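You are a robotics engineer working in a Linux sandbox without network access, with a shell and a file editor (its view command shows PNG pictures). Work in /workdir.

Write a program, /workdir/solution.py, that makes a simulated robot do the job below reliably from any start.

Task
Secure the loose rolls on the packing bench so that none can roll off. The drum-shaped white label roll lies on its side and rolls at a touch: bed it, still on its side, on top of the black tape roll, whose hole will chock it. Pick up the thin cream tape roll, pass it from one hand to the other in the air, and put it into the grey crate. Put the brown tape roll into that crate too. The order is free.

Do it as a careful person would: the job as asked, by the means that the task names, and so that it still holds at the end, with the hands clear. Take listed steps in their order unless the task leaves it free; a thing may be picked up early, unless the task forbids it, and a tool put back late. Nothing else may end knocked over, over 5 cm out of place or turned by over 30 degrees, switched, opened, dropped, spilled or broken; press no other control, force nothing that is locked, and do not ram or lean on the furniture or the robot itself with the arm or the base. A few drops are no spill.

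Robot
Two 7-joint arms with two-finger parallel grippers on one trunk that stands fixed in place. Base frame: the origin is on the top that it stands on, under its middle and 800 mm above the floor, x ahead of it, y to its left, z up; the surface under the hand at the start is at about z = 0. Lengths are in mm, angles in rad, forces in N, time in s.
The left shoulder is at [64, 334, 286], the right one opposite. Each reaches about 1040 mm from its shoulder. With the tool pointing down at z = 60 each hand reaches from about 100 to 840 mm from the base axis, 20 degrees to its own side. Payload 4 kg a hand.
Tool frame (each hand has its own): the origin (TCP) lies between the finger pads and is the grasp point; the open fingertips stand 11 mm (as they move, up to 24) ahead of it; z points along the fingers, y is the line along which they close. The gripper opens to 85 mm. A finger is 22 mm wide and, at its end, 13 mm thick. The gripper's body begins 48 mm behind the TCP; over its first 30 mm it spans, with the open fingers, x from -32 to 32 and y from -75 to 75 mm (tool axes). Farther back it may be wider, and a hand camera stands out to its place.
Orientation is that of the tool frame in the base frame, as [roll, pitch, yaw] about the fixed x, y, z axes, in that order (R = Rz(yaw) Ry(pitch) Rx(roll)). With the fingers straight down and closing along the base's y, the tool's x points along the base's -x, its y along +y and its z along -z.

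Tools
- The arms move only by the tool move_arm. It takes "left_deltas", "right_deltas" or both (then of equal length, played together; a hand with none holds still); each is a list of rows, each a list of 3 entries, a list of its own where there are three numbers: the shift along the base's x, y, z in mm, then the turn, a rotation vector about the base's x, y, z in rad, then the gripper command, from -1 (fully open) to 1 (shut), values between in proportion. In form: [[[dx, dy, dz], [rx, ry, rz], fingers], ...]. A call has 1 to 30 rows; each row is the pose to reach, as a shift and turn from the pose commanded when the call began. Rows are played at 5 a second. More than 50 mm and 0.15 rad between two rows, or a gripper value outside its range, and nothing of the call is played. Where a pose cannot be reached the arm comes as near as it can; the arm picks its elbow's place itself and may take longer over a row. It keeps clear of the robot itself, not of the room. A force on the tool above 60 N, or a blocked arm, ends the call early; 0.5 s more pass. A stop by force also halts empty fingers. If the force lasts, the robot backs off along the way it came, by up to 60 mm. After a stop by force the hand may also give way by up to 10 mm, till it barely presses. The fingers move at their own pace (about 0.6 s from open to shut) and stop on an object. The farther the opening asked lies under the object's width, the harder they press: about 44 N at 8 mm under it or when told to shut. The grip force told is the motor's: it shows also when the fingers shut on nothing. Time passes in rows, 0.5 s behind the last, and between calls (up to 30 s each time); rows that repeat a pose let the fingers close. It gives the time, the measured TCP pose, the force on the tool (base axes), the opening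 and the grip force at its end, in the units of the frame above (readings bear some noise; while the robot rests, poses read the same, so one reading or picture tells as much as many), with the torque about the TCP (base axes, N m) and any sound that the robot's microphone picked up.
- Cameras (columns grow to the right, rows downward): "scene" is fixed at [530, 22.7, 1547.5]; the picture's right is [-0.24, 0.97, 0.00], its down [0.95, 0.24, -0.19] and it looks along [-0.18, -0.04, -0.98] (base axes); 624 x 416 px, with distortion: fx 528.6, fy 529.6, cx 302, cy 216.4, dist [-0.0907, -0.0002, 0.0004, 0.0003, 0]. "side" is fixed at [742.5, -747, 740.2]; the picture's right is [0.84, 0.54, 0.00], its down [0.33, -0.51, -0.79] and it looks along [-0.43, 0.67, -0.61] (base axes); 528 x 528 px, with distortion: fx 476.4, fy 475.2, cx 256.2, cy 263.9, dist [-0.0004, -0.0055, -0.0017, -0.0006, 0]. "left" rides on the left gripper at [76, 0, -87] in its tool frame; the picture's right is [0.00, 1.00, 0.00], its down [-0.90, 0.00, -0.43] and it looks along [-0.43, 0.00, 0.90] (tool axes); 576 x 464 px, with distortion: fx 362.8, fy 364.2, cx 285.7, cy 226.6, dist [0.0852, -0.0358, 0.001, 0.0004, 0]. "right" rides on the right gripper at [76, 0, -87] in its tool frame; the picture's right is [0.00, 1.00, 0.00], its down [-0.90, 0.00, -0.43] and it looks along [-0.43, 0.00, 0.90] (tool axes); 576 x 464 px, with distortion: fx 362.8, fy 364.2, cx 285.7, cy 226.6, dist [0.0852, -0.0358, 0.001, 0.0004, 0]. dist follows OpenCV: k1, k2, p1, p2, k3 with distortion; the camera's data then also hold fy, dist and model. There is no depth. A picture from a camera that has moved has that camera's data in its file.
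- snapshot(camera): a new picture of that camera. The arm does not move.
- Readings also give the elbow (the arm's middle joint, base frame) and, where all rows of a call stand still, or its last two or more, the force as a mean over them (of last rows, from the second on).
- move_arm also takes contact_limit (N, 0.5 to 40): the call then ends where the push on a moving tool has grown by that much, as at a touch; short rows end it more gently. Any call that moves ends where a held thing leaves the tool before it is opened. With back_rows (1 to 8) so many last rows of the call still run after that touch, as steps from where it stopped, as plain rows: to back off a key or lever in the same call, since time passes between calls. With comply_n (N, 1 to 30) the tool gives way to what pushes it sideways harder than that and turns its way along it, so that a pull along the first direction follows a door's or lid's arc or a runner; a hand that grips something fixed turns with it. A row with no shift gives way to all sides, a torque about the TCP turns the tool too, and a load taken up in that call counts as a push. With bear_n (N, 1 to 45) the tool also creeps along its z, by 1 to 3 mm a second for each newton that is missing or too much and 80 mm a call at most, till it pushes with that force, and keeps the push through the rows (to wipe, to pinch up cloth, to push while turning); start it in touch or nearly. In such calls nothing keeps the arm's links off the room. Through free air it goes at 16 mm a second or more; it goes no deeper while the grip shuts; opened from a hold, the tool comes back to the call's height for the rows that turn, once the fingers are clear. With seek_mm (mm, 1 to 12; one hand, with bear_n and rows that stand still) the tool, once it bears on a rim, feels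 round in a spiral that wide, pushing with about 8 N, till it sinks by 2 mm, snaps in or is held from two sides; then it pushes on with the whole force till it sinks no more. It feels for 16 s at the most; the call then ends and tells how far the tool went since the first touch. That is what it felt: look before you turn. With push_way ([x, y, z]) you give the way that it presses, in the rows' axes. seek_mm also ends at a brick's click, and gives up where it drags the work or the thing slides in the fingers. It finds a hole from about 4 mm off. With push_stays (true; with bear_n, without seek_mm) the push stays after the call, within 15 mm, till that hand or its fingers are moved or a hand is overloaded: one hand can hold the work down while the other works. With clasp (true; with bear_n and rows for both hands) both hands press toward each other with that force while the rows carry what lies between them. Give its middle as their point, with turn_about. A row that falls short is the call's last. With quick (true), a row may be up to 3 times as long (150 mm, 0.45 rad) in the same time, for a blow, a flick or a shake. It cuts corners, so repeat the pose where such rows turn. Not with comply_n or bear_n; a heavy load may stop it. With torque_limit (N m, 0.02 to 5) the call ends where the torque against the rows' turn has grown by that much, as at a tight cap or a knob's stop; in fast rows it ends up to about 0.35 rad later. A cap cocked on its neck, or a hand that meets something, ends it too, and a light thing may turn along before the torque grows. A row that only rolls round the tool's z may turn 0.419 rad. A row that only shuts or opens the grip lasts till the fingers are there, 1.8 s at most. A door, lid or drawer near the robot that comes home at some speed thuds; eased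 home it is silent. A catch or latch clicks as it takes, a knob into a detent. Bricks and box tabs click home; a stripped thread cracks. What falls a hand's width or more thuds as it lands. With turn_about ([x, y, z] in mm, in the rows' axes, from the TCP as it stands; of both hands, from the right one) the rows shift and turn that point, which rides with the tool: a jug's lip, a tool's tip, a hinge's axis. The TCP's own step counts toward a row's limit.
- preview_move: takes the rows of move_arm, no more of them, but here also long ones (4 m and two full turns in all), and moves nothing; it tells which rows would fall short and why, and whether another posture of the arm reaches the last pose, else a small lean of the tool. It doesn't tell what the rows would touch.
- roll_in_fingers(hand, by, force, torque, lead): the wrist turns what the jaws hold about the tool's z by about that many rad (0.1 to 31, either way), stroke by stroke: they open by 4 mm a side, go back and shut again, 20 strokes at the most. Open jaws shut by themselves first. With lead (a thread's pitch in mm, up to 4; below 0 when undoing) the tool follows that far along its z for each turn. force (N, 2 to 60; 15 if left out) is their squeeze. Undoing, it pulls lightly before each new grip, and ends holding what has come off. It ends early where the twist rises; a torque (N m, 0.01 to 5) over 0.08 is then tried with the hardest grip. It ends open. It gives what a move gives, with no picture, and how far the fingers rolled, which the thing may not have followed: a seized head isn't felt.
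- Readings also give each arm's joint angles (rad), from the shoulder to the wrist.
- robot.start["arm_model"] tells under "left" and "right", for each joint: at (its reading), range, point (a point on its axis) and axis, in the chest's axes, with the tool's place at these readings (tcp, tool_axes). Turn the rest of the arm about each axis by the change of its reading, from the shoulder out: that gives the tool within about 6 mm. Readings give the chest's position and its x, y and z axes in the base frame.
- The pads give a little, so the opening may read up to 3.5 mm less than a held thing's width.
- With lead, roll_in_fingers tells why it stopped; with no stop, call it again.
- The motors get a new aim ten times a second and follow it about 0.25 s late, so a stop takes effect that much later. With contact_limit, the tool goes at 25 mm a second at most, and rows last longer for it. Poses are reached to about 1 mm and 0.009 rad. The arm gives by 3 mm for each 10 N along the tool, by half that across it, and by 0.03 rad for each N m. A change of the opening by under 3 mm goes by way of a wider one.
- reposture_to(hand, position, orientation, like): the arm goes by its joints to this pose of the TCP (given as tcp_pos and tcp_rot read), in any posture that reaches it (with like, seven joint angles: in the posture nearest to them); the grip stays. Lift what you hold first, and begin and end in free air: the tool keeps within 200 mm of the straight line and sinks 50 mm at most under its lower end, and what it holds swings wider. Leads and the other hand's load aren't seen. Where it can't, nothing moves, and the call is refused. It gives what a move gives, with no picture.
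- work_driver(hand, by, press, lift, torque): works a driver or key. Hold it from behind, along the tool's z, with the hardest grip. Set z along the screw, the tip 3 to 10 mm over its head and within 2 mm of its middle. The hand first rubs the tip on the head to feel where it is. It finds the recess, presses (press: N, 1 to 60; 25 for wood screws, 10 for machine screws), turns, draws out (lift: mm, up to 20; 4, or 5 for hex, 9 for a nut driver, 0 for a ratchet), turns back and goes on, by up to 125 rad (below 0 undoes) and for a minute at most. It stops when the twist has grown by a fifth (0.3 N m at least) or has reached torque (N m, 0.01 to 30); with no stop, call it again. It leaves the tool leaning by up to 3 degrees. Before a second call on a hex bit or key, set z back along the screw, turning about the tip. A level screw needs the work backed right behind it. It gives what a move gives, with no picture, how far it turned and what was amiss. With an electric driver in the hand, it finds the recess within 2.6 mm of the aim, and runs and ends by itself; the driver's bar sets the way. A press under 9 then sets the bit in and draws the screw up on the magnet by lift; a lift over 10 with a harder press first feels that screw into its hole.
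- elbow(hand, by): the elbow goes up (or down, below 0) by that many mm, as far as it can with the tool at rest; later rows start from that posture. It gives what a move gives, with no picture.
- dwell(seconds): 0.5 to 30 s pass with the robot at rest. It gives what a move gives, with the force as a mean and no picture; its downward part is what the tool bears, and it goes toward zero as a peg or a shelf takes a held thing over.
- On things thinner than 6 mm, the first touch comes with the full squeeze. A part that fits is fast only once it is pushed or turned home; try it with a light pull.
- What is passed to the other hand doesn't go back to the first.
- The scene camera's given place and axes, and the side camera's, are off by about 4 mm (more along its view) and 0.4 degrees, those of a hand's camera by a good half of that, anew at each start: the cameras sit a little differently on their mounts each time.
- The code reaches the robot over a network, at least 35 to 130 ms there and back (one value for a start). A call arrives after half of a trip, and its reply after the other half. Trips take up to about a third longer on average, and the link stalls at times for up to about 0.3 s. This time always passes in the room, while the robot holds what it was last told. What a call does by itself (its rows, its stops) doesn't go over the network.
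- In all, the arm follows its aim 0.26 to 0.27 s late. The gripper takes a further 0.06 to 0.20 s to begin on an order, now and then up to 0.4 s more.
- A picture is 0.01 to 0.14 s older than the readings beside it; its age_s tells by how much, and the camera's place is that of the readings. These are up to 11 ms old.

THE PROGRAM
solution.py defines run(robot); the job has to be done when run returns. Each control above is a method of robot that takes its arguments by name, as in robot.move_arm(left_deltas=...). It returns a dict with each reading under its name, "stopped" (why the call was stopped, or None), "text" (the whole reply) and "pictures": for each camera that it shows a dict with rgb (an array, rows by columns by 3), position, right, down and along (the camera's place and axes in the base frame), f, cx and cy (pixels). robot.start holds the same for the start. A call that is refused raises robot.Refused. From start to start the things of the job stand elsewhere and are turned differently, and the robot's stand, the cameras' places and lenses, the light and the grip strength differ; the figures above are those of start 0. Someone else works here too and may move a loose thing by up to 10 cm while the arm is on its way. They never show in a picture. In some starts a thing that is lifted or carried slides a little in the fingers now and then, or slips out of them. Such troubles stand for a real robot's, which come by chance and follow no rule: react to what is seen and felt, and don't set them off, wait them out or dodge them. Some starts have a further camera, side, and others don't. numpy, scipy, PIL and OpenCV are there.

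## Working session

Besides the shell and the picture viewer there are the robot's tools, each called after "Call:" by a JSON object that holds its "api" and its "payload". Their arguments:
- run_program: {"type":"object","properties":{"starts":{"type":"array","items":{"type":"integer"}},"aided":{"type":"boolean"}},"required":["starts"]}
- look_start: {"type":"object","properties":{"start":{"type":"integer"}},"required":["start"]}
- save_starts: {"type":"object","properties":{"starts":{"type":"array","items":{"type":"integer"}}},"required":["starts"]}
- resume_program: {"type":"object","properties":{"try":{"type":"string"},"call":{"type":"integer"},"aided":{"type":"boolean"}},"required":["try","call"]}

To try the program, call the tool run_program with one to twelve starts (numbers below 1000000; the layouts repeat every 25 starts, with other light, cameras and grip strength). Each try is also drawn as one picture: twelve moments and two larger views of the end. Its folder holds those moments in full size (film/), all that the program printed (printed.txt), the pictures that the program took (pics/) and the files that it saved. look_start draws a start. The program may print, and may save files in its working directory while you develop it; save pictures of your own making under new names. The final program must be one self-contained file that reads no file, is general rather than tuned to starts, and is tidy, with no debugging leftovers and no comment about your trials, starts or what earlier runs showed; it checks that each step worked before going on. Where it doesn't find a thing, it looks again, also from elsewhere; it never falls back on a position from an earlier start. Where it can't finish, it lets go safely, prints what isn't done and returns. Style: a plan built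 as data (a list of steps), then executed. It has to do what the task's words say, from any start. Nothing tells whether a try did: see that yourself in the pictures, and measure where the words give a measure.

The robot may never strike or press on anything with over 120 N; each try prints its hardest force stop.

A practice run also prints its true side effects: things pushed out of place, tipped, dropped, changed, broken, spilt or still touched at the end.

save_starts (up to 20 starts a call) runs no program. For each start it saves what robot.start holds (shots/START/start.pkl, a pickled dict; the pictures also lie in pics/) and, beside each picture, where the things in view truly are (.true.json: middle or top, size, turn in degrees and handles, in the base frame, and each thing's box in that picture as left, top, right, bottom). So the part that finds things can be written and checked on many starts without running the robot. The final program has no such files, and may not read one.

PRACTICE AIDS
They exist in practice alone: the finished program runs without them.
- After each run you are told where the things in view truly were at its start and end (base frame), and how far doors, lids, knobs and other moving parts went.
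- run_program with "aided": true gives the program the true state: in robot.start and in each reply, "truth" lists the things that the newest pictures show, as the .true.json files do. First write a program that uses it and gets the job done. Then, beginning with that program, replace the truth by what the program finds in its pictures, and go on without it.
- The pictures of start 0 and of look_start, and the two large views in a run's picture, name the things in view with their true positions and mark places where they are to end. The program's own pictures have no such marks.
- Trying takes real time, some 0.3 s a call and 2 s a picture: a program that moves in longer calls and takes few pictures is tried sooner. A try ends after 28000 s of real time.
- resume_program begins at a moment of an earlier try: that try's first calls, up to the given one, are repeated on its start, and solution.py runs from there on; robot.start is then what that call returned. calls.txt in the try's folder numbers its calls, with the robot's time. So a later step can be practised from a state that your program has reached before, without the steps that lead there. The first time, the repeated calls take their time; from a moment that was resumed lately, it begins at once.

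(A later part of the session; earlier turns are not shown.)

```bash
cd /workdir/dev; cat p6_job.py; cat probe.py
```

```text
# ---------------------------------------------------------------------------- handling

HOVER = 105.0  # distance from a grip at which the first close look is taken
CHOCK = 13.0  # the label roll is longer than the hole is wide: set off by this much, one end sinks into it


@dataclass(eq=False)
class Grip:
    """Where to close on a roll, how wide it is there, and how deep the fingers reach past it."""
    cost: float
    pose: np.ndarray
    width: float
    depth: float

    @property
    def opening(self):
        return min(self.width + 26, OPEN)


def wall_grips(roll):
    """One finger in the hole and one outside, from either face."""
    kind = roll.kind
    inner = np.sqrt(kind.hole ** 2 - 11 ** 2)
    width = kind.radius - inner
    for face, lean, side in product((1, -1), (0, 14, -14, 28, -28), (1, -1)):
        depth = min(kind.length - 2.5, 32) - 11 * abs(np.sin(lean * DEG))
        for out in circle(0, roll.axis, 1, 24):
            pointing = rotation(lean * DEG * out) @ (-face * roll.axis)
            tips = roll.centre + (inner + width / 2) * out + face * (kind.length / 2 - depth) * roll.axis
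            pose = tool_pose(tips - fingertip(width) * pointing, side * out, pointing)
            yield Grip(0.9 * abs(lean), pose, width, depth + 0.2 * abs(lean))


def face_grips(roll):
    """A finger on each face of a tape roll, across its rim."""
    kind = roll.kind
    for out, side in product(circle(0, roll.axis, 1, 24), (1, -1)):
        tips = roll.centre + (kind.radius - 28) * out
        yield Grip(30, tool_pose(tips + fingertip(kind.length) * out, side * roll.axis, -out), kind.length, 28)


def girth_grips(roll):
    """Across the full diameter."""
    leans = [(0, 0), (10, 0), (-10, 0), (20, 0), (-20, 0), (48, -26), (-48, 26)]
    for out, (lean, along), side in product(circle(0, roll.axis, 1, 36), leans, (1, -1)):
        closing = side * np.cross(roll.axis, out)
        pointing = -np.cos(lean * DEG) * out + np.sin(lean * DEG) * roll.axis
        pose = tool_pose(roll.centre + along * roll.axis + 3 * pointing, closing, pointing)
        yield Grip(0.7 * abs(lean), pose, 2 * roll.kind.radius, 30)


def grips(roll):
    return girth_grips(roll) if roll.kind is LABEL else chain(wall_grips(roll), face_grips(roll))


def slant(pose):
    """Angle of the fingers from straight down."""
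    return np.arccos(np.clip(-pose[2, 2], -1, 1))


def tightness(room):
    return 2.0 * np.maximum(0, 22 - room)


def carrying(load, centre, axis, count):
    """The tool poses that put a load's centre and axis here, at steps around that axis."""
    for sign, spin in product((1, -1), np.arange(count) * TURN / count):
        axes = rotation(spin * axis) @ aligning(load.axis, sign * axis)
        yield make_pose(centre - axes @ load.centre, axes)


class Worker(Observer):
    """The steps of the job and the tests of whether each is done."""

    def __init__(self, robot):
        super().__init__(robot)
        self.ready = self.inspected = False
        self.receiver = None
        self.bedded = False

    # ---- what holds

    def in_crate(self, kind):
        return kind in self.rolls and self.crate.contains(self.rolls[kind])

    def passed(self):
        return self.receiver is not None

    # ---- getting ready

    def survey(self):
        """Takes both arms to their rest poses, calibrates the cameras and looks the bench over."""
        self.carton = self.carton or find_carton([self.scene()])
        views = []
        for hand in self.hands:
            self.set_fingers(hand, OPEN)
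            option = Option(0, hand, [hand.home], OPEN)
            route = self._by_joints(option, ROOMY)
            if route:
                self._travel(option, route)
            self.park(hand)
            picture = self.picture(hand.side)
            if not self.calibrate(hand, picture):
                self.move(hand, shifted(hand.pose, 80 * X))
                picture = self.picture(hand.side)
                self.calibrate(hand, picture)
            views.append(self.view(hand, picture))
            hand.white = views[-1].white
        self.carton = find_carton(views + [self.scene()])
        for kind in KINDS:
            fit = self.spot(views[-1], kind, *BENCH)
            if fit:
                self.rolls[kind] = fit
        self.find_crate()
        self.ready = True

    # ---- gripping

    def grip_options(self, hand, roll, candidates):
        """The grips that keep the hand clear, as options with the grip that each stands for."""
        options = {}
        for grip in candidates:
            poses = np.array([backed(grip.pose, distance) for distance in (0, 25, 50, 75, HOVER)])
            if not (hand.arm.spans(poses[0]) and hand.arm.spans(poses[-1])):
                continue
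            fingers, body = finger_balls(grip.opening), body_balls(grip.opening)
            low = carried(np.vstack([fingers, finger_balls(grip.width), body]), grip.pose)
            palm = carried(body, grip.pose)
            if ((low[:, 2] - low[:, 3]).min() < self.floor(roll.centre) + 1
                    or (roll.distance(palm[:, :3]) - palm[:, 3]).min() < 1):
                continue
            room = self.clearance(hand, np.vstack([fingers, body]), poses, skip=[roll.kind]).min()
            if room > 3:
                cost = grip.cost + tightness(room) + 4 * gap(hand.pose, grip.pose)[1]
                options[Option(cost, hand, [poses[-1], poses[0]], grip.opening)] = grip
        return options

    def close_on(self, hand, roll, grip, sight):
        """From the hover pose: looks, comes nearer, looks again, feels its way in and closes."""
        goal = grip.pose
        for _ in range(2):
            seen = sight(roll)
            goal, roll = roll.motion_to(seen) @ goal, seen
            self.move(hand, backed(goal, grip.depth + 12), step=20.0)
        touched = self.feel(hand, backed(goal, 14), 4.0)
        if touched or self.feel(hand, goal, 4.0):
            self.move(hand, backed(hand.pose, 70), step=15.0)
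            raise Setback(f"the fingers met something beside the {roll.kind.name}")
        self.set_fingers(hand, 0)
        if abs(hand.opening - grip.width) > 6:
            self.set_fingers(hand, grip.opening)
            self.move(hand, backed(hand.pose, 70), step=15.0)
            raise Setback(f"the fingers did not close on the {roll.kind.name}")
        held = roll.moved(np.linalg.inv(hand.pose))
        return replace(held, centre=held.centre - Y * (np.linalg.inv(hand.pose) @ goal)[1, 3])

    def pick(self, kind):
        roll = self.find(kind)
        if kind is LABEL:
            self.find(BLACK)
        candidates = [replace(grip, cost=grip.cost + 0.5 * slant(grip.pose) / DEG)
                      for grip in grips(roll) if slant(grip.pose) < 52 * DEG]
        hands = [self.receiver] if kind is CREAM and self.receiver else self.hands
        options = {}
        for hand in sorted(hands, key=lambda hand: np.linalg.norm(hand.arm.points[0] - roll.centre)):
            self.park(self.other(hand))
            options = {option: grip for option, grip in self.grip_options(hand, roll, candidates).items()
                       if kind is not LABEL or self.can_bed(hand, roll.moved(np.linalg.inv(grip.pose)))}
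            try:
                option = self.choose(options, f"the {kind.name}")
                break
            except Setback:
                if hand is hands[-1] and len(hands) == 1:
                    raise
        else:
            raise Setback(f"no clear way to the {kind.name}")
        hand.load = self.close_on(hand, roll, options[option], lambda expected: self.sight(hand, expected))
        hand.width = hand.opening
        self.forget(kind)
        self.move(hand, backed(hand.pose, 20), step=8.0)
        self.move(hand, backed(hand.pose, HOVER - 20), step=20.0)
        self.check_load(hand)

    def hand_over(self):
        """Holds the cream roll upright over the crate, where the other hand takes it by the far side of its wall."""
        giver = self.holder(CREAM)
        taker = self.other(giver)
        self.park(taker)
        towards = unit(taker.arm.points[0] - giver.arm.points[0])
        options = []
        for ahead, height, yaw in product((0, 70, -70), (330, 390), (0, 20, -20)):
            centre = self.crate.centre + ahead * X - 40 * towards + height * UP
            axis = rotation(yaw * DEG * UP) @ towards
            for pose in carrying(giver.load, centre, axis, 12):
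                room = self.clearance(giver, giver.shape(giver.opening), pose)[0]
                if pose[:3, 2] @ towards > -0.3 and room > 20:
                    hanging = (pose[2, 3] - height) / 47
                    cost = 0.1 * abs(ahead) + 0.15 * (height - 330) + 0.3 * abs(yaw) - 6 * hanging
                    options.append(Option(cost + 4 * gap(giver.pose, pose)[1], giver, [pose, backed(pose, 70)],
                                          giver.opening))
        self.choose(options, "the hand-over")
        self.check_load(giver)
        roll = giver.load.moved(giver.pose)

        def sight(expected):
            fit = self.in_air(self.view(taker), expected)
            if not fit:
                raise Setback("the cream tape roll is not seen in the other hand")
            giver.load = fit.moved(np.linalg.inv(giver.pose))
            if not fit.near(expected, 12, 10 * DEG):
                raise Setback("the cream tape roll has slid in the fingers")
            return fit

        candidates = [grip for grip in wall_grips(roll) if grip.pose[:3, 2] @ towards < -0.3]
        options = self.grip_options(taker, roll, candidates)
        held = self.close_on(taker, roll, options[self.choose(options, "the held roll")], sight)
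        taker.load, taker.width = held, taker.opening
        giver.load = None
        self.set_fingers(giver, giver.width + 24)
        self.move(giver, backed(giver.pose, 70), step=15.0)
        self.receiver = taker
        self.park(giver)

    # ---- setting down

    def lower(self, hand, goal):
        """Feels the load down to its support; it is a setback if that is not at the expected height."""
        self.move(hand, shifted(goal, 18 * UP), step=20.0)
        if not self.feel(hand, shifted(goal, -9 * UP), 3.0) or hand.pose[2, 3] > goal[2, 3] + 12:
            self.move(hand, shifted(hand.pose, 70 * UP), step=15.0)
            raise Setback(f"the {hand.load.kind.name} did not come to rest where expected")

    def release(self, hand):
        roll, hand.load = hand.load.moved(hand.pose), None
        self.rolls[roll.kind] = roll
        self.set_fingers(hand, hand.width + 22)
        self.move(hand, backed(hand.pose, 24), step=6.0)
        self.move(hand, backed(hand.pose, 36), step=18.0)
        return roll

    def set_down(self, hand, spots, purpose):
        """Sets the load down at the cheapest of some (cost, place) spots."""
        load, options = hand.load, {}
        shape = np.vstack([hand.shape(hand.opening), body_balls(min(hand.opening + 22, OPEN))])
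        attitudes = [pose for tilt, cost in ((rest_tilt(load.kind), 0), (55 * DEG, 40))
                     for yaw in np.arange(0, TURN, 30 * DEG)[:12 if tilt else 1]
                     for pose in carrying(load, np.zeros(3), np.cos(tilt) * UP + np.sin(tilt) * heading(yaw), 12)
                     if slant(pose) < 50 * DEG and (load.kind is not LABEL or not cost)]
        attitudes = sorted(attitudes, key=lambda pose: load.moved(pose).drop + slant(pose))[:36]
        for (cost, place), attitude in product(spots, attitudes):
            drop = load.moved(attitude).drop
            goal = shifted(attitude, place + (self.floor(place) + drop) * UP)
            poses = [shifted(goal, height * UP) for height in np.linspace(0, Crate.HEIGHT + 35, 6)]
            room = self.clearance(hand, shape, np.array(poses + [backed(goal, 60)])).min()
            if room > 4:
                cost += 1.5 * max(0, 30 - room) + drop + 0.5 * slant(goal) / DEG + 4 * gap(hand.pose, goal)[1]
                options[Option(cost, hand, [poses[-1], goal], hand.opening)] = goal
        goal = options[self.choose(options, purpose)]
        picture = self.picture(hand.side)
        self.check_load(hand, picture)
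        self.refresh(self.view(hand, picture))
        goal = goal @ np.linalg.inv(load.motion_to(hand.load))
        way = np.array(between(hand.pose, goal, 30.0))
        if self.clearance(hand, hand.shape(hand.opening), way).min() < 2:
            raise Setback(f"the way down to {purpose} is no longer clear")
        self.lower(hand, goal)
        roll = self.release(hand)
        self.move(hand, shifted(hand.pose, 80 * UP))
        return roll

    def stow(self, kind):
        hand, crate = self.holder(kind), self.crate
        self.park(self.other(hand))
        spots = [(0.05 * abs(abs(along) - 80) + 0.05 * abs(aside),
                  crate.centre + along * crate.axis + aside * np.cross(UP, crate.axis))
                 for along, aside in product((-110, -80, -40, 0, 40, 80, 110), (-60, -30, 0, 30, 60))]
        roll = self.set_down(hand, spots, "the crate's floor")
        self.sight(hand, self.resting(roll))

    def bed_poses(self, load, black):
        """(cost, tool pose) for the ways to lay a held label roll on the black roll."""
        for yaw in np.arange(0, TURN, 15 * DEG):
            axis = heading(yaw)
            centre = black.centre + (BLACK.length / 2 + LABEL.radius) * UP + CHOCK * axis
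            for pose in carrying(load, centre, axis, 36):
                if slant(pose) < 52 * DEG:
                    yield 0.6 * slant(pose) / DEG + 25 * (pose[:3, 0] @ axis > 0), pose

    def can_bed(self, hand, load):
        return True

    def bed(self):
        """Lays the label roll on the black roll so that one end sinks into the hole."""
        hand = self.holder(LABEL)
        black = self.find(BLACK)
        self.park(self.other(hand))
        if black.tilt > 10 * DEG:
            raise Setback("the black tape roll does not lie flat")
        load, options = hand.load, {}
        for cost, goal in self.bed_poses(load, black):
            poses = np.array([backed(goal, 60), shifted(goal, 50 * UP), goal])
            room = self.clearance(hand, hand.shape(OPEN), poses, skip=[BLACK]).min()
            if room > 3:
                cost += tightness(room) + 4 * gap(hand.pose, goal)[1]
                options[Option(cost, hand, [shifted(goal, 40 * UP), goal], hand.opening)] = goal
        goal = options[self.choose(options, "the black tape roll")]
        for height in (40, 18):
            self.move(hand, shifted(goal, height * UP), step=20.0)
            picture = self.picture(hand.side)
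            self.check_load(hand, picture)
            seen = self.resting(fit_roll(self.view(hand, picture), black, 3.0, 1.0, 0.0, needed=0.15))
            print("black", seen.score, seen.centre)
            if seen.score < FOUND:
                self.forget(BLACK)
                raise Setback("the black tape roll is not where it was seen")
            goal = black.motion_to(seen) @ goal @ np.linalg.inv(load.motion_to(hand.load))
            black, load = seen, hand.load
        self.rolls[BLACK] = black
        self.lower(hand, goal)
        self.release(hand)
        self.check_bed(hand)

    def check_bed(self, hand):
        """Looks whether the label roll lies on its side on the black roll, and stays so."""
        self.bedded = False
        self.choose(self.lookouts(hand, self.rolls[LABEL].centre, 260.0, -24 * DEG), "a lookout")
        self.take(self.robot.dwell(seconds=2))
        picture = self.picture(hand.side)
        label = fit_roll(self.view(hand, picture), self.rolls[LABEL], 4.0, 3.0, 5 * DEG)
        black = fit_roll(self.view(hand, picture, [label]), self.rolls[BLACK], 3.0, 1.0, 0.0, needed=0.25)
        print("bed", label, black)
        if label.score < FOUND:
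            self.forget(LABEL)
            raise Setback("the label roll has left the black roll")
        self.rolls[LABEL] = label
        if black.score > FOUND:
            self.rolls[BLACK] = self.resting(black)
        offset = label.centre - self.rolls[BLACK].centre
        self.bedded = bool(np.linalg.norm(offset[:2]) < 19 and offset[2] > 50 and label.tilt > 74 * DEG)
        if not self.bedded:
            raise Setback("the label roll lies askew on the black roll")

    # ---- ending

    def inspect(self):
        """With the hands clear, looks once more at all that was put away."""
        for hand in self.hands:
            self.park(hand)
        self.inspected = True

    def let_go(self):
        """Sets down whatever is still held, on the nearest free part of the bench."""
        for hand in self.hands:
            if hand.load:
                here = hand.pose[:3, 3] * [1, 1, 0]
                spots = [(0.1 * np.linalg.norm(place - here), place) for place in places(BENCH[0], (240, 360), 120)]
                self.set_down(hand, spots, "a free place")


# ---------------------------------------------------------------------------- the plan


@dataclass
class Step:
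    """One step of the plan; it is taken when it is the first one whose result does not hold."""
    part: str
    name: str
    action: Callable
    holds: Callable
    tries: int = 8


def make_plan(work):
    def cream_done():
        return work.passed() and work.in_crate(CREAM)

    return [
        Step("all", "look the bench over", work.survey, lambda: work.ready, 3),
        Step("cream", "pick up the cream tape roll", lambda: work.pick(CREAM),
             lambda: work.holder(CREAM) or cream_done()),
        Step("cream", "pass the cream tape roll to the other hand", work.hand_over, work.passed),
        Step("cream", "put the cream tape roll into the crate", lambda: work.stow(CREAM), cream_done),
        Step("brown", "pick up the brown tape roll", lambda: work.pick(BROWN),
             lambda: work.holder(BROWN) or work.in_crate(BROWN)),
        Step("brown", "put the brown tape roll into the crate", lambda: work.stow(BROWN),
             lambda: work.in_crate(BROWN)),
        Step("label", "pick up the label roll", lambda: work.pick(LABEL),
             lambda: work.holder(LABEL) or work.bedded),
        Step("label", "bed the label roll on the black tape roll", work.bed, lambda: work.bedded),
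        Step("end", "clear the hands and check the result", work.inspect, lambda: work.inspected, 4),
    ]


def attempt(robot, action):
    try:
        action()
        return True
    except (Setback, robot.Refused) as trouble:
        print(f"  setback: {trouble}")
        return False


def run(robot):
    work = Worker(robot)
    plan, given_up = make_plan(work), set()
    while "all" not in given_up:
        step = next((step for step in plan if step.part not in given_up and not step.holds()), None)
        if step is None:
            break
        if step.tries == 0:
            given_up.add(step.part)
            any(attempt(robot, work.let_go) for _ in range(3))
            continue
        step.tries -= 1
        print(step.name)
        attempt(robot, step.action)
    undone = [step.name for step in plan if not (work.ready and step.holds())]
    print("not done: " + "; ".join(undone) if undone else "all done")


# ======== development probe ========
import pickle as _pk, time as _tm, builtins as _bi, traceback as _tb
np.set_printoptions(precision=1, suppress=True, linewidth=170)
_NAMES={CREAM:'masking tape',BROWN:'parcel tape roll',BLACK:'duct tape',LABEL:'label roll'}
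class _Spy:
    def __init__(s,r):
        s.r=r; s.start=r.start; s.Refused=r.Refused; s.truth={}; s.n=0; s.last=r.start; s.t=0; s.note(r.start); s.work=None
        _pk.dump(dict(r.start),open('start.pkl','wb'))
    def note(s,rep):
        if 'clock' in rep: s.last=rep; s.t=rep['clock']
        for x in rep.get('truth') or []:
            o=s.truth.get(x['name']); s.truth[x['name']]=x
            held=s.n and s.work and any(h.load and _NAMES[h.load.kind]==x['name'] for h in s.work.hands)
            if o and not held and 'size' in x and np.linalg.norm(np.subtract(o['centre'],x['centre']))>3: print(f'      T {s.t} #{s.n} {x["name"]} {o["centre"]} -> {x["centre"]} yaw {x["yaw"]} tilt {x["tilt"]}')
    def __getattr__(s,name):
        f=getattr(s.r,name)
        def g(**k):
            s.n+=1; rep=f(**k); s.note(rep)
            if name=='snapshot':
                w=s.work
                _pk.dump(dict(pic={a:b for a,b in rep['pictures'][k['camera']].items()},truth=rep.get('truth'),cam=k['camera'],by=[x.name for x in _tb.extract_stack()[-7:-1]],
                    hands={h.side:dict(pose=h.pose,opening=h.opening,joints=h.joints,off=h.camera_offset,white=h.white,load=h.load and (h.load.kind.name,h.load.centre,h.load.axis)) for h in w.hands},
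                    rolls={q.name:(r.centre,r.axis) for q,r in w.rolls.items()},crate=w.crate and (w.crate.centre,w.crate.axis)),open(f's{s.n:03d}_{k["camera"]}.pkl','wb'))
            elif name in('move_arm','reposture_to'):
                h=k.get('hand') or ('left' if 'left_deltas' in k else 'right')
                print(f'      m #{s.n} t{s.t} {name[:4]} {h[0]} {np.array(rep[h+"_tcp_pos"])} o{rep[h+"_opening"]} F{np.array(rep[h+"_contact_force"])} q{np.array(rep[h+"_joint angles"])}',(rep['stopped'] or '')[:110],[f'{a}:{b}' for a,b in rep.items() if 'sound' in a or 'hear' in a or 'micro' in a] or '')
            elif name=='preview_move' and 'short' in rep['text']: print('      preview',rep['text'][:200])
            return rep
        return g
def _err(spy,fit):
    t=spy.truth.get(_NAMES[fit.kind]); 
    return f'{fit.kind.name[:5]} s{fit.score:.2f} c{fit.centre} tilt{fit.tilt/DEG:.1f} yaw{np.degrees(np.arctan2(fit.axis[1],fit.axis[0]))%180:.1f}'+(f' ERR{fit.centre-t["centre"]} T(yaw{t["yaw"]%180} tilt{t["tilt"]})' if t and spy.start.get('truth') else '')
def _wrap(cls,name,show):
    f=getattr(cls,name)
    def g(self,*a,**k):
        t=_tm.process_time(); r=f(self,*a,**k); show(self,r,_tm.process_time()-t,a); return r
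    setattr(cls,name,g)
for _n in('spot','in_air','sight'):
    _wrap(Observer,_n,lambda w,r,t,a,n=_n:print(f'    {n} #{w.robot.n} {t:.1f}s',_err(w.robot,r) if r else None))
_wrap(Mover,'choose',lambda w,r,t,a:print(f'    chose {a[1]}: {r.hand.side} cost {r.cost:.0f} {t:.1f}s slant {slant(r.poses[-1])/DEG:.0f} x{r.poses[-1][:3,0]}'))
_wrap(Observer,'find_crate',lambda w,r,t,a:print(f'    crate s{w.crate.score:.2f}',w.crate.centre,np.degrees(np.arctan2(w.crate.axis[1],w.crate.axis[0])).round(1),w.robot.truth.get('weighing tote',{}).get('centre'),[h.camera_offset for h in w.hands],[h.white for h in w.hands]))
_init=Worker.__init__
def _i(self,robot): _init(self,robot); robot.work=self
Worker.__init__=_i
_run=run
def run(robot):
    _run(_Spy(robot)); print('cpu',round(_tm.process_time()))
```

View /workdir/runs/005_start2/film.png

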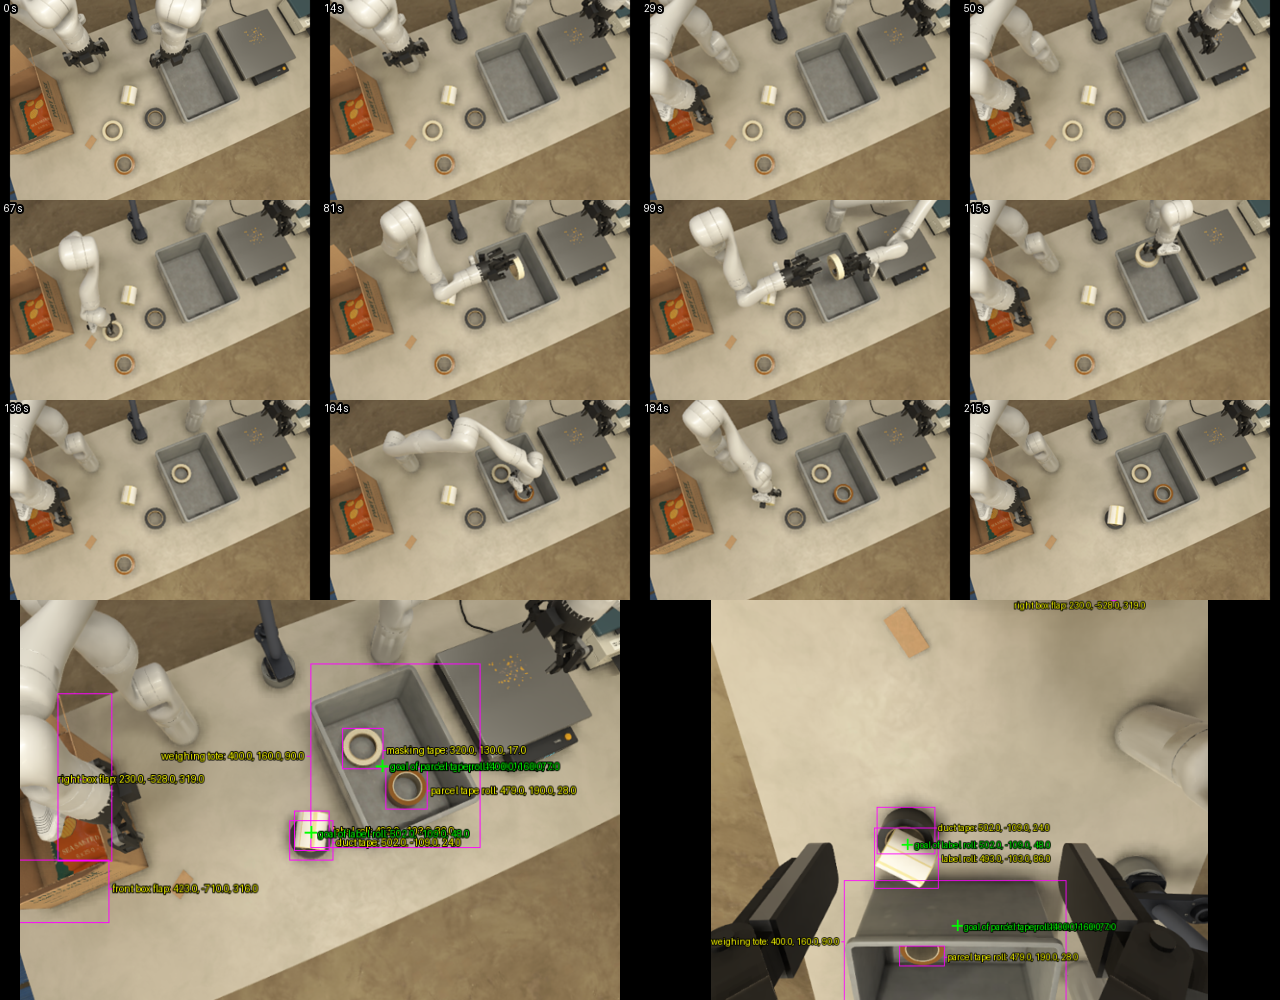

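```bash
cd /workdir; cut -c1-210 runs/005_start2/printed.txt; cat summ.py
```

```text
look the bench over
      m #2 t1.2 move l [376.4   0.1 454.7] o85.1 F[-0.4 -0.3  0.1] q[ 0.8  0.4  0.   0.9 -0.   1.9  2.3]  
      m #4 t8.1 move l [387.8 197.8 477.7] o85.1 F[0.2 0.1 0.5] q[ 0.7  0.1  0.4  1.2 -0.   1.8  0.5]  
      m #5 t13.9 move l [400.  390.9 498. ] o85.1 F[-0.2  0.2 -0.3] q[ 0.5  0.1  0.8  1.1 -0.1  1.9 -1.2]  
      m #6 t14.7 move l [398.6 399.9 499.8] o85.1 F[-0.8 -0.7  0.5] q[ 0.5  0.1  0.8  1.1 -0.1  1.9 -1.2]  
    chose the rest pose: left cost 0 0.8s slant 0 x[0. 1. 0.]
      m #8 t16.1 move r [ 271.2 -260.9  483.4] o85.2 F[ 0.  -0.7  0. ] q[ 1.2 -0.3  0.6  1.5  0.2  1.9  2.6]  
      m #10 t23.1 move r [ 334.  -328.8  492.3] o85.2 F[0.1 0.6 0.8] q[ 0.6 -0.1  0.6  1.3  0.   1.9  0.8]  
      m #11 t28.9 move r [ 397.5 -398.2  499.3] o85.2 F[-0.4 -0.4 -0.6] q[ 0.5  0.1  0.8  1.1 -0.1  1.9 -1.2]  
      m #12 t29.8 move r [ 399.9 -399.8  499.6] o85.2 F[-0.3  0.2  0.9] q[ 0.5  0.1  0.8  1.1 -0.1  1.9 -1.2]  
    chose the rest pose: right cost 0 1.0s slant 0 x[ 0. -1.  0.]
    spot #14 2.5s cream s0.47 c[ 471.5 -349.2   12.5] tilt0.0 yaw0.0 ERR[ 0.5 -0.2 -0.5] T(yaw83.0 tilt0)
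    spot #14 1.3s brown s0.46 c[ 662.7 -352.9   24. ] tilt0.0 yaw0.0 ERR[ 1.7 -0.9  0. ] T(yaw72.0 tilt0)
    spot #14 1.9s black s0.47 c[ 503.3 -108.7   24. ] tilt0.0 yaw0.0 ERR[1.3 0.3 0. ] T(yaw63.0 tilt0)
    spot #14 7.6s label s0.41 c[ 329.5 -193.6   40. ] tilt90.0 yaw148.2 ERR[0.5 0.4 0. ] T(yaw148.0 tilt3)
      m #17 t49.8 move l [408.7 255.1 486. ] o85.1 F[-0.1  0.   0.9] q[ 0.7  0.1  0.7  1.2 -0.1  1.9 -1.7]  
    chose a lookout: left cost 0 0.1s slant 0 x[0. 1. 0.]
    crate s0.47 [400.  159.8   0. ] 179.7 [400.0, 160.0, 90.0] [array([ 0.3, -1.5,  1.9]), array([-0.9,  3.8, -0.4])] [array([190., 185., 163.], dtype=float32), array([181., 184., 165.], dtype=float32)]
pick up the cream tape roll
      m #20 t54.2 move l [399.7 399.6 500.8] o85.1 F[0.7 0.3 0.2] q[ 0.5  0.1  0.9  1.1 -0.1  1.9 -1.2]  
    chose the rest pose: left cost 0 0.3s slant 0 x[0. 1. 0.]
      m #22 t57.5 move r [ 425.3 -351.   134.3] o85.2 F[-0.4 -1.3 -0.8] q[ 0.4  0.4  0.7  2.  -0.4  0.8 -1.1]  
      m #23 t58.9 move r [ 425.3 -351.1  134.5] o46.5 F[-0.1 -0.3 -0.5] q[ 0.4  0.4  0.7  2.  -0.4  0.8 -1.1]  
    chose the cream tape roll: right cost 0 0.1s slant 0 x[-0. -1. -0.]
    spot #24 0.8s cream s0.52 c[ 471.3 -349.1   12.5] tilt0.0 yaw0.0 ERR[ 0.3 -0.1 -0.5] T(yaw83.0 tilt0)
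    sight #24 1.1s cream s0.52 c[ 471.3 -349.1   12.5] tilt0.0 yaw0.0 ERR[ 0.3 -0.1 -0.5] T(yaw83.0 tilt0)
      m #25 t61.5 move r [ 424.6 -349.1   60.1] o46.5 F[0.1 0.4 0.1] q[ 0.3  0.6  0.5  2.1 -0.5  0.6 -1. ]  
    spot #26 0.9s cream s0.51 c[ 471.  -348.9   12.5] tilt0.0 yaw0.0 ERR[ 0.   0.1 -0.5] T(yaw83.0 tilt0)
    sight #26 1.1s cream s0.51 c[ 471.  -348.9   12.5] tilt0.0 yaw0.0 ERR[ 0.   0.1 -0.5] T(yaw83.0 tilt0)
      m #27 t63.5 move r [ 425.2 -348.2   61.6] o46.5 F[-0.3 -0.2 -0.2] q[ 0.3  0.6  0.5  2.1 -0.5  0.6 -1. ]  
      m #28 t65.2 move r [ 425.7 -348.4   39.9] o46.1 F[-0.5 -1.2 -0.3] q[ 0.3  0.6  0.5  2.1 -0.6  0.5 -0.9]  
      m #29 t66.7 move r [ 424.3 -348.5   28.1] o46.3 F[-0.2  0.4  0.2] q[ 0.3  0.6  0.4  2.1 -0.6  0.5 -0.9]  
      m #30 t68.4 move r [ 424.2 -348.5   28.2] o18.7 F[ 0.2 -0.7  0.2] q[ 0.3  0.6  0.4  2.1 -0.6  0.5 -0.9]  
      m #31 t69.6 move r [ 424.8 -348.1   48.7] o18.7 F[-0.1 -0.4 -1.1] q[ 0.3  0.6  0.5  2.1 -0.6  0.5 -0.9]  
      m #32 t71.2 move r [ 423.2 -349.4  133.1] o18.7 F[-0.8  0.4 -0.7] q[ 0.4  0.4  0.7  2.1 -0.4  0.8 -1.1]  
    in_air #33 0.3s cream s0.59 c[ 469.7 -349.   117. ] tilt0.1 yaw147.3 ERR[-0.3  0.   0. ] T(yaw83.0 tilt0)
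pass the cream tape roll to the other hand
      m #35 t77.7 move r [377.3 103.6 370.6] o18.7 F[ 0.2 -0.4  0.1] q[ 0.5  0.5  0.2  2.2 -1.9  1.5 -1.5]  
    chose the hand-over: right cost 2 0.1s slant 90 x[-0.9  0.  -0.5]
    in_air #36 0.4s cream s0.33 c[400.6 119.7 329.7] tilt89.8 yaw90.0 ERR[ 0.6 -0.3 -0.3] T(yaw0.0 tilt90)
      T 87.0 #38 cardboard offcut [480.0, -487.0, 2.0] -> [487.0, 351.0, 2.0] yaw -160.0 tilt 0
      m #38 t87.0 move l [414.2 242.1 285. ] o85.1 F[1.  0.2 0.5] q[ 1.8 -1.3  2.   2.  -0.5  1.   0.8]  
      m #39 t88.2 move l [414.3 242.3 285. ] o45.1 F[0.1 0.2 0.2] q[ 1.8 -1.3  2.   2.  -0.5  1.   0.8]  
    chose the held roll: left cost 9 2.0s slant 90 x[ 1.  -0.   0.3]
    in_air #40 0.2s cream s0.46 c[400.3 118.6 330.5] tilt89.8 yaw90.1 ERR[-0.7 -1.4  0.5] T(yaw0.0 tilt90)
      m #41 t89.9 move l [410.9 165.6 285.3] o45.1 F[ 0.5  0.1 -0.5] q[ 2.  -1.3  1.9  2.1 -0.5  0.8  0.9]  
    in_air #42 0.2s cream s0.43 c[400.5 118.8 330.2] tilt89.9 yaw90.0 ERR[-0.5 -1.2  0.2] T(yaw0.0 tilt90)
      m #43 t91.8 move l [413.4 167.4 285.2] o45.1 F[-0.4 -0.8  0.8] q[ 2.  -1.3  1.9  2.1 -0.5  0.8  0.9]  
      m #44 t93.4 move l [412.  147.8 286.7] o45.1 F[-0.4 -0.2  0.4] q[ 2.  -1.3  1.9  2.1 -0.6  0.8  0.9]  
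      m #45 t94.8 move l [413.  133.9 286.3] o45.1 F[ 0.3  0.6 -0.7] q[ 2.  -1.3  1.9  2.1 -0.6  0.7  0.9]  
      m #46 t96.5 move l [413.  134.  286.1] o18.7 F[-0.3 -0.1  0.5] q[ 2.  -1.3  1.9  2.1 -0.6  0.7  0.9]  
      m #47 t97.7 move r [377.2 103.8 370.4] o42.9 F[ 0.3  0.1 -0.4] q[ 0.5  0.5  0.2  2.2 -1.9  1.5 -1.5]  
      m #48 t99.4 move r [377.1  35.2 371. ] o42.9 F[-0.4 -0.8 -0.5] q[ 0.4  0.5  0.3  2.3 -1.8  1.6 -1.5]  
      m #49 t105.7 repo r [ 400.3 -399.9  500.2] o42.9 F[-0.1 -0.3  0.1] q[-0.1  0.1  0.1  1.1 -0.   1.9 -1.4]  
      m #50 t107.4 move r [ 400.3 -399.8  500.1] o85.0 F[ 0.4 -0.1  0.2] q[-0.1  0.1  0.1  1.1 -0.   1.9 -1.4]  
    chose the rest pose: right cost 0 0.5s slant 0 x[ 0. -1.  0.]
put the cream tape roll into the crate
      m #52 t110.6 move l [413.2 133.7 289.6] o18.7 F[-0.4 -0.2  0.4] q[ 2.  -1.3  1.9  2.1 -0.6  0.7  0.9]  
      m #53 t114.8 move l [330.4 174.9 290.1] o18.7 F[-0.5  0.1  0. ] q[ 1.9  0.4  1.8  1.9 -0.4  1.3  0.3]  
      m #54 t115.8 move l [331.1 175.  246.6] o18.7 F[-0.5  0.6 -0.9] q[ 1.8  0.4  1.7  2.  -0.4  1.2  0.3]  
    chose the crate's floor: left cost 20 0.7s slant 0 x[ 1.  -0.2 -0. ]
    in_air #55 0.2s cream s0.52 c[320.9 130.3 232.6] tilt0.9 yaw86.9 ERR[-0.1  0.3 -0.4] T(yaw160.0 tilt180)
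      m #56 t118.8 move l [329.8 175.4  51.2] o18.7 F[-0.4  0.1 -0.9] q[ 1.2  0.7  1.   2.3 -1.   0.7  0.8]  
      m #57 t120.8 move l [330.7 174.3  31.7] o18.7 F[ 0.6 -0.4 -1.2] q[ 1.2  0.8  1.   2.3 -1.1  0.7  0.8] stopped in row 7 (left hand): the force on the tool changed by as much as was asked; the commanded pos
      m #58 t121.8 move l [331.1 175.3  31.9] o41.3 F[ 0.  -0.3  0.8] q[ 1.2  0.8  1.   2.3 -1.1  0.7  0.8]  
      m #59 t123.1 move l [330.9 174.4  55.2] o41.3 F[ 0.7 -0.7 -1. ] q[ 1.3  0.7  1.   2.3 -1.   0.7  0.8]  
      m #60 t124.1 move l [330.4 173.6  90.7] o41.3 F[-0.4 -0.1  0.9] q[ 1.4  0.6  1.2  2.3 -0.8  0.8  0.6]  
      m #61 t125.3 move l [329.8 175.3 170.8] o41.3 F[ 0.8  0.  -0.1] q[ 1.6  0.5  1.4  2.2 -0.6  1.   0.4]  
    spot #62 0.6s cream s0.58 c[320.1 130.6  17. ] tilt0.0 yaw0.0 ERR[0.1 0.6 0. ] T(yaw159.0 tilt180)
    sight #62 0.8s cream s0.58 c[320.1 130.6  17. ] tilt0.0 yaw0.0 ERR[0.1 0.6 0. ] T(yaw159.0 tilt180)
pick up the brown tape roll
      m #63 t128.8 move l [333.  174.6 351.6] o41.3 F[-0.6  0.8 -0.9] q[ 2.   0.3  1.9  1.7 -0.3  1.5  0.2]  
      m #64 t134.9 repo l [399.9 400.6 500.2] o40.8 F[0.3 0.8 0.6] q[-0.1  0.1  0.1  1.1 -0.   1.9 -1.4]  
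      m #65 t136.1 move l [399.8 400.5 500.3] o85.1 F[ 0.4 -0.8  0.4] q[-0.1  0.1  0.1  1.1 -0.   1.9 -1.4]  
    chose the rest pose: left cost 0 0.9s slant 0 x[0. 1. 0.]
      T 139.2 #67 cardboard offcut [487.0, 351.0, 2.0] -> [480.0, -487.0, 2.0] yaw 130.0 tilt 0
      m #67 t139.2 move r [ 618.1 -353.4  145.6] o85.0 F[-0.9 -0.3 -0.3] q[-0.   0.7  0.1  1.3 -0.   1.1 -1.5]  
      m #68 t140.4 move r [ 617.7 -353.5  145.7] o43.6 F[ 0.3 -0.2 -0.1] q[-0.   0.7  0.1  1.3 -0.   1.1 -1.5]  
    chose the brown tape roll: right cost 0 0.1s slant 0 x[-0. -1. -0.]
    spot #69 0.6s brown s0.51 c[ 661.4 -351.8   24. ] tilt0.0 yaw0.0 ERR[0.4 0.2 0. ] T(yaw72.0 tilt0)
    sight #69 0.8s brown s0.51 c[ 661.4 -351.8   24. ] tilt0.0 yaw0.0 ERR[0.4 0.2 0. ] T(yaw72.0 tilt0)
      m #70 t142.7 move r [ 617.3 -351.6   85. ] o43.6 F[ 0.5 -0.2  0.3] q[-0.   0.8  0.   1.4 -0.   0.9 -1.5]  
    spot #71 0.6s brown s0.53 c[ 661.4 -351.5   24. ] tilt0.0 yaw0.0 ERR[0.4 0.5 0. ] T(yaw72.0 tilt0)
    sight #71 0.8s brown s0.53 c[ 661.4 -351.5   24. ] tilt0.0 yaw0.0 ERR[0.4 0.5 0. ] T(yaw72.0 tilt0)
      m #72 t144.4 move r [ 617.3 -351.8   84.6] o43.6 F[-0.4 -0.2  0.7] q[-0.   0.8  0.   1.4 -0.   1.  -1.5]  
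      m #73 t146.6 move r [ 615.8 -350.8   54.6] o43.6 F[0.3 0.7 0. ] q[-0.   0.8  0.   1.4 -0.   0.9 -1.5]  
      m #74 t148.0 move r [ 616.  -351.3   40.8] o43.6 F[0.  0.4 0. ] q[-0.   0.9  0.   1.4 -0.   0.8 -1.5]  
      m #75 t149.2 move r [ 616.  -351.3   40.9] o16.9 F[ 0.1  0.  -0.6] q[-0.   0.9  0.   1.4 -0.   0.8 -1.5]  
      m #76 t150.4 move r [ 616.1 -351.8   61.1] o16.9 F[ 0.1  0.7 -1.8] q[-0.   0.8  0.   1.4 -0.   0.9 -1.5]  
      m #77 t152.0 move r [ 616.2 -351.6  145. ] o16.9 F[-0.6  0.6 -1.3] q[-0.   0.7  0.1  1.3 -0.   1.1 -1.5]  
    in_air #78 0.2s brown s0.58 c[ 661.  -352.3  127.1] tilt0.1 yaw79.1 ERR[-0.   0.7 -0.9] T(yaw72.0 tilt0)
put the brown tape roll into the crate
      m #80 t155.8 move r [ 615.1 -350.8  290.5] o16.9 F[ 0.9 -0.5 -2. ] q[ 0.   0.6  0.1  1.1 -0.   1.5 -1.5]  
      m #81 t160.2 move r [438. 179. 290.] o16.9 F[ 0.9  0.5 -1.4] q[ 0.9  0.9 -0.   0.6  0.   1.7 -2.3]  
      m #82 t161.0 move r [436.9 178.7 262.4] o16.9 F[ 0.   0.  -0.2] q[ 0.9  0.9 -0.   0.7  0.   1.6 -2.3]  
    chose the crate's floor: right cost 27 0.2s slant 0 x[ 0.2 -1.   0. ]
    in_air #83 0.2s brown s0.54 c[480.9 188.6 244.9] tilt0.3 yaw77.9 ERR[ 0.9 -0.4 -0.1] T(yaw86.0 tilt0)
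      m #84 t164.1 move r [435.3 179.8  64.5] o16.9 F[ 0.3  0.  -0.9] q[ 0.9  1.  -0.   1.   0.1  1.1 -2.3]  
      m #85 t166.1 move r [435.8 179.5  45. ] o16.9 F[ 0.2 -0.3  0. ] q[ 0.9  1.  -0.   1.1  0.   1.1 -2.3] stopped in row 7 (right hand): the force on the tool changed by as much as was asked; the commanded po
      m #86 t167.1 move r [436.2 180.6  44.8] o39.2 F[ 0.1  0.2 -0.2] q[ 0.9  1.  -0.   1.1  0.   1.1 -2.3]  
      m #87 t168.4 move r [436.9 180.   69.9] o39.2 F[ 0.5  0.2 -0.4] q[ 0.9  1.  -0.   1.   0.   1.1 -2.3]  
      m #88 t169.4 move r [436.7 179.8 105.2] o39.2 F[ 1.1 -0.1  0. ] q[ 0.9  0.9 -0.   1.   0.   1.2 -2.3]  
      m #89 t170.6 move r [434.8 180.7 185.8] o39.2 F[0.5 0.1 0.4] q[ 0.9  0.9 -0.   0.9  0.   1.4 -2.3]  
    spot #90 0.7s brown s0.59 c[479.4 189.9  28.5] tilt0.0 yaw0.0 ERR[ 0.4 -0.1  0.5] T(yaw86.0 tilt0)
    sight #90 1.0s brown s0.59 c[479.4 189.9  28.5] tilt0.0 yaw0.0 ERR[ 0.4 -0.1  0.5] T(yaw86.0 tilt0)
pick up the label roll
      m #92 t173.3 move r [434.9 177.7 290.2] o39.2 F[0.5 0.3 0.2] q[ 0.9  0.9 -0.   0.6  0.   1.7 -2.3]  
      m #93 t176.1 move r [ 330.5 -189.7  289.5] o39.2 F[-1.1 -0.1  0.5] q[ 0.4  0.  -0.1  1.9  0.   1.2 -1. ]  
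      m #94 t177.5 move r [ 330.6 -194.7  142.2] o39.2 F[-0.4  1.  -0.1] q[ 0.4  0.3 -0.1  2.2  0.   0.7 -1.1]  
      m #95 t178.7 move r [ 331.4 -195.   142.4] o85.0 F[ 0.1 -0.5  0.2] q[ 0.4  0.2 -0.1  2.2  0.   0.7 -1. ]  
    chose the label roll: right cost 3 0.1s slant 0 x[ 0.8 -0.5  0. ]
    spot #96 1.3s label s0.47 c[ 329.  -193.6   40. ] tilt90.0 yaw148.2 ERR[-0.   0.4  0. ] T(yaw148.0 tilt3)
    sight #96 1.6s label s0.47 c[ 329.  -193.6   40. ] tilt90.0 yaw148.2 ERR[-0.   0.4  0. ] T(yaw148.0 tilt3)
      m #97 t181.7 move r [ 326.9 -192.9   78. ] o85.0 F[-0.4  0.5  0.9] q[ 0.4  0.4 -0.1  2.3  0.1  0.4 -1.1]  
    spot #98 1.1s label s0.43 c[ 329.3 -193.7   40. ] tilt90.0 yaw148.2 ERR[0.3 0.3 0. ] T(yaw148.0 tilt3)
    sight #98 1.3s label s0.43 c[ 329.3 -193.7   40. ] tilt90.0 yaw148.2 ERR[0.3 0.3 0. ] T(yaw148.0 tilt3)
      m #99 t183.8 move r [ 329.  -194.2   79. ] o85.0 F[-0.1  0.6  0. ] q[ 0.4  0.4 -0.1  2.3  0.1  0.5 -1.1]  
      m #100 t186.0 move r [ 329.4 -194.2   50.8] o85.0 F[-0.7 -0.5 -0.9] q[ 0.4  0.5 -0.1  2.3  0.1  0.3 -1.1]  
      m #101 t187.4 move r [ 328.5 -192.9   36.9] o85.0 F[ 0.   0.2 -0.9] q[ 0.4  0.5 -0.   2.3  0.1  0.3 -1.1]  
      m #102 t189.1 move r [ 328.3 -192.9   37. ] o79.2 F[ 0.5  0.3 -0.5] q[ 0.4  0.5 -0.   2.3  0.1  0.3 -1.1]  
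      m #103 t190.2 move r [ 328.7 -192.7   58. ] o79.2 F[ 0.6  0.8 -3.5] q[ 0.4  0.5 -0.   2.3  0.1  0.4 -1.1]  
      m #104 t191.9 move r [ 328.9 -193.4  143.1] o79.2 F[-0.3 -1.  -3.1] q[ 0.4  0.2 -0.1  2.2  0.   0.7 -1. ]  
    in_air #105 0.3s label s0.48 c[ 329.7 -193.5  145.3] tilt89.7 yaw148.2 ERR[-0.3  0.5 -0.7] T(yaw148.0 tilt3)
bed the label roll on the black tape roll
      m #107 t196.7 move r [ 490.3 -101.4  126.4] o79.2 F[ 0.7  0.2 -3. ] q[ 0.4  0.6 -0.1  1.6  0.1  0.9 -1.1]  
    chose the black tape roll: right cost 0 0.1s slant 1 x[ 0.9 -0.5  0. ]
      m #108 t197.4 move r [ 491.1 -101.9  125. ] o79.2 F[ 0.5  0.  -2.6] q[ 0.4  0.6 -0.1  1.6  0.1  0.9 -1.1]  
    in_air #109 0.2s label s0.48 c[ 492.  -102.   127.7] tilt89.6 yaw150.3 ERR[-0.   0.  -0.3] T(yaw151.0 tilt3)
black 0.5979245456817491 [ 502.1 -108.8   24. ]
      m #110 t199.0 move r [ 491.1 -102.1  103.7] o79.2 F[ 0.3  0.7 -3.4] q[ 0.4  0.6 -0.1  1.7  0.1  0.8 -1.1]  
    in_air #111 0.2s label s0.49 c[ 491.8 -102.3  106.2] tilt89.7 yaw149.9 ERR[-0.2  0.7  0.2] T(yaw150.0 tilt4)
black 0.5790825690350396 [ 502.1 -108.8   24. ]
      m #112 t200.4 move r [ 489.8 -102.6  102.4] o79.2 F[-0.2 -0.2 -3.5] q[ 0.4  0.6 -0.1  1.7  0.1  0.8 -1.1]  
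      m #113 t202.4 move r [ 490.3 -102.2   84.9] o79.2 F[-0.5 -0.1 -2.4] q[ 0.4  0.7 -0.1  1.7  0.1  0.8 -1.1] stopped in row 7 (right hand): the force on the tool changed by as much as was asked; the commande
      m #114 t203.3 move r [ 491.3 -102.5   85.2] o85.2 F[ 0.4 -0.4 -0.5] q[ 0.4  0.7 -0.1  1.7  0.1  0.8 -1.1]  
      m #115 t204.7 move r [ 491.1 -103.2  110.1] o85.2 F[ 0.  -0.4 -0.6] q[ 0.4  0.6 -0.1  1.6  0.1  0.9 -1.1]  
      m #116 t205.9 move r [ 491.3 -102.   145.8] o85.2 F[-0.5 -0.6 -0.1] q[ 0.4  0.6 -0.1  1.6  0.1  1.  -1.1]  
      m #118 t207.2 move r [ 516.7 -118.6  237.9] o85.2 F[ 0.5 -1.3 -0.3] q[ 0.4  0.5 -0.1  1.4  0.   1.2 -1. ]  
    chose a lookout: right cost 0 0.0s slant 0 x[ 0.9 -0.5  0. ]
bed Roll(kind=Kind(name='label roll', radius=40.0, core=15.0, hole=12.7, length=94.0), centre=array([ 493.4, -102.7,   85. ]), axis=array([-0.9,  0.5,  0.1]), score=0.4956071422500145) Roll(kind=Kind(name='blac
clear the hands and check the result
      m #122 t214.5 move r [ 399.3 -399.5  498.9] o85.2 F[ 0.5 -0.1 -0.2] q[ 0.   0.1  0.3  1.1 -0.   1.9 -1.3]  
    chose the rest pose: right cost 0 0.4s slant 0 x[ 0. -1.  0.]
all done
cpu 52
import pickle,json,glob,os
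for i in sorted(int(d) for d in os.listdir('shots')):
    s=pickle.load(open(f'shots/{i}/start.pkl','rb'))
    th={}
    for f in glob.glob(f'shots/{i}/pics/*.true.json'):
        for t in json.load(open(f))['things']: th[t['name']]=t
    print(i,'L',s['left_tcp_pos'],'R',s['right_tcp_pos'],'chest',s['chest position'],'scene',s['pictures']['scene']['position'], list(s.get('pictures',{}).keys()))
    for n in sorted(th):
        t=th[n]; print('    ',n,t['centre'],t.get('size'),t.get('yaw'),t.get('tilt'),t.get('foot_top_z'))
```

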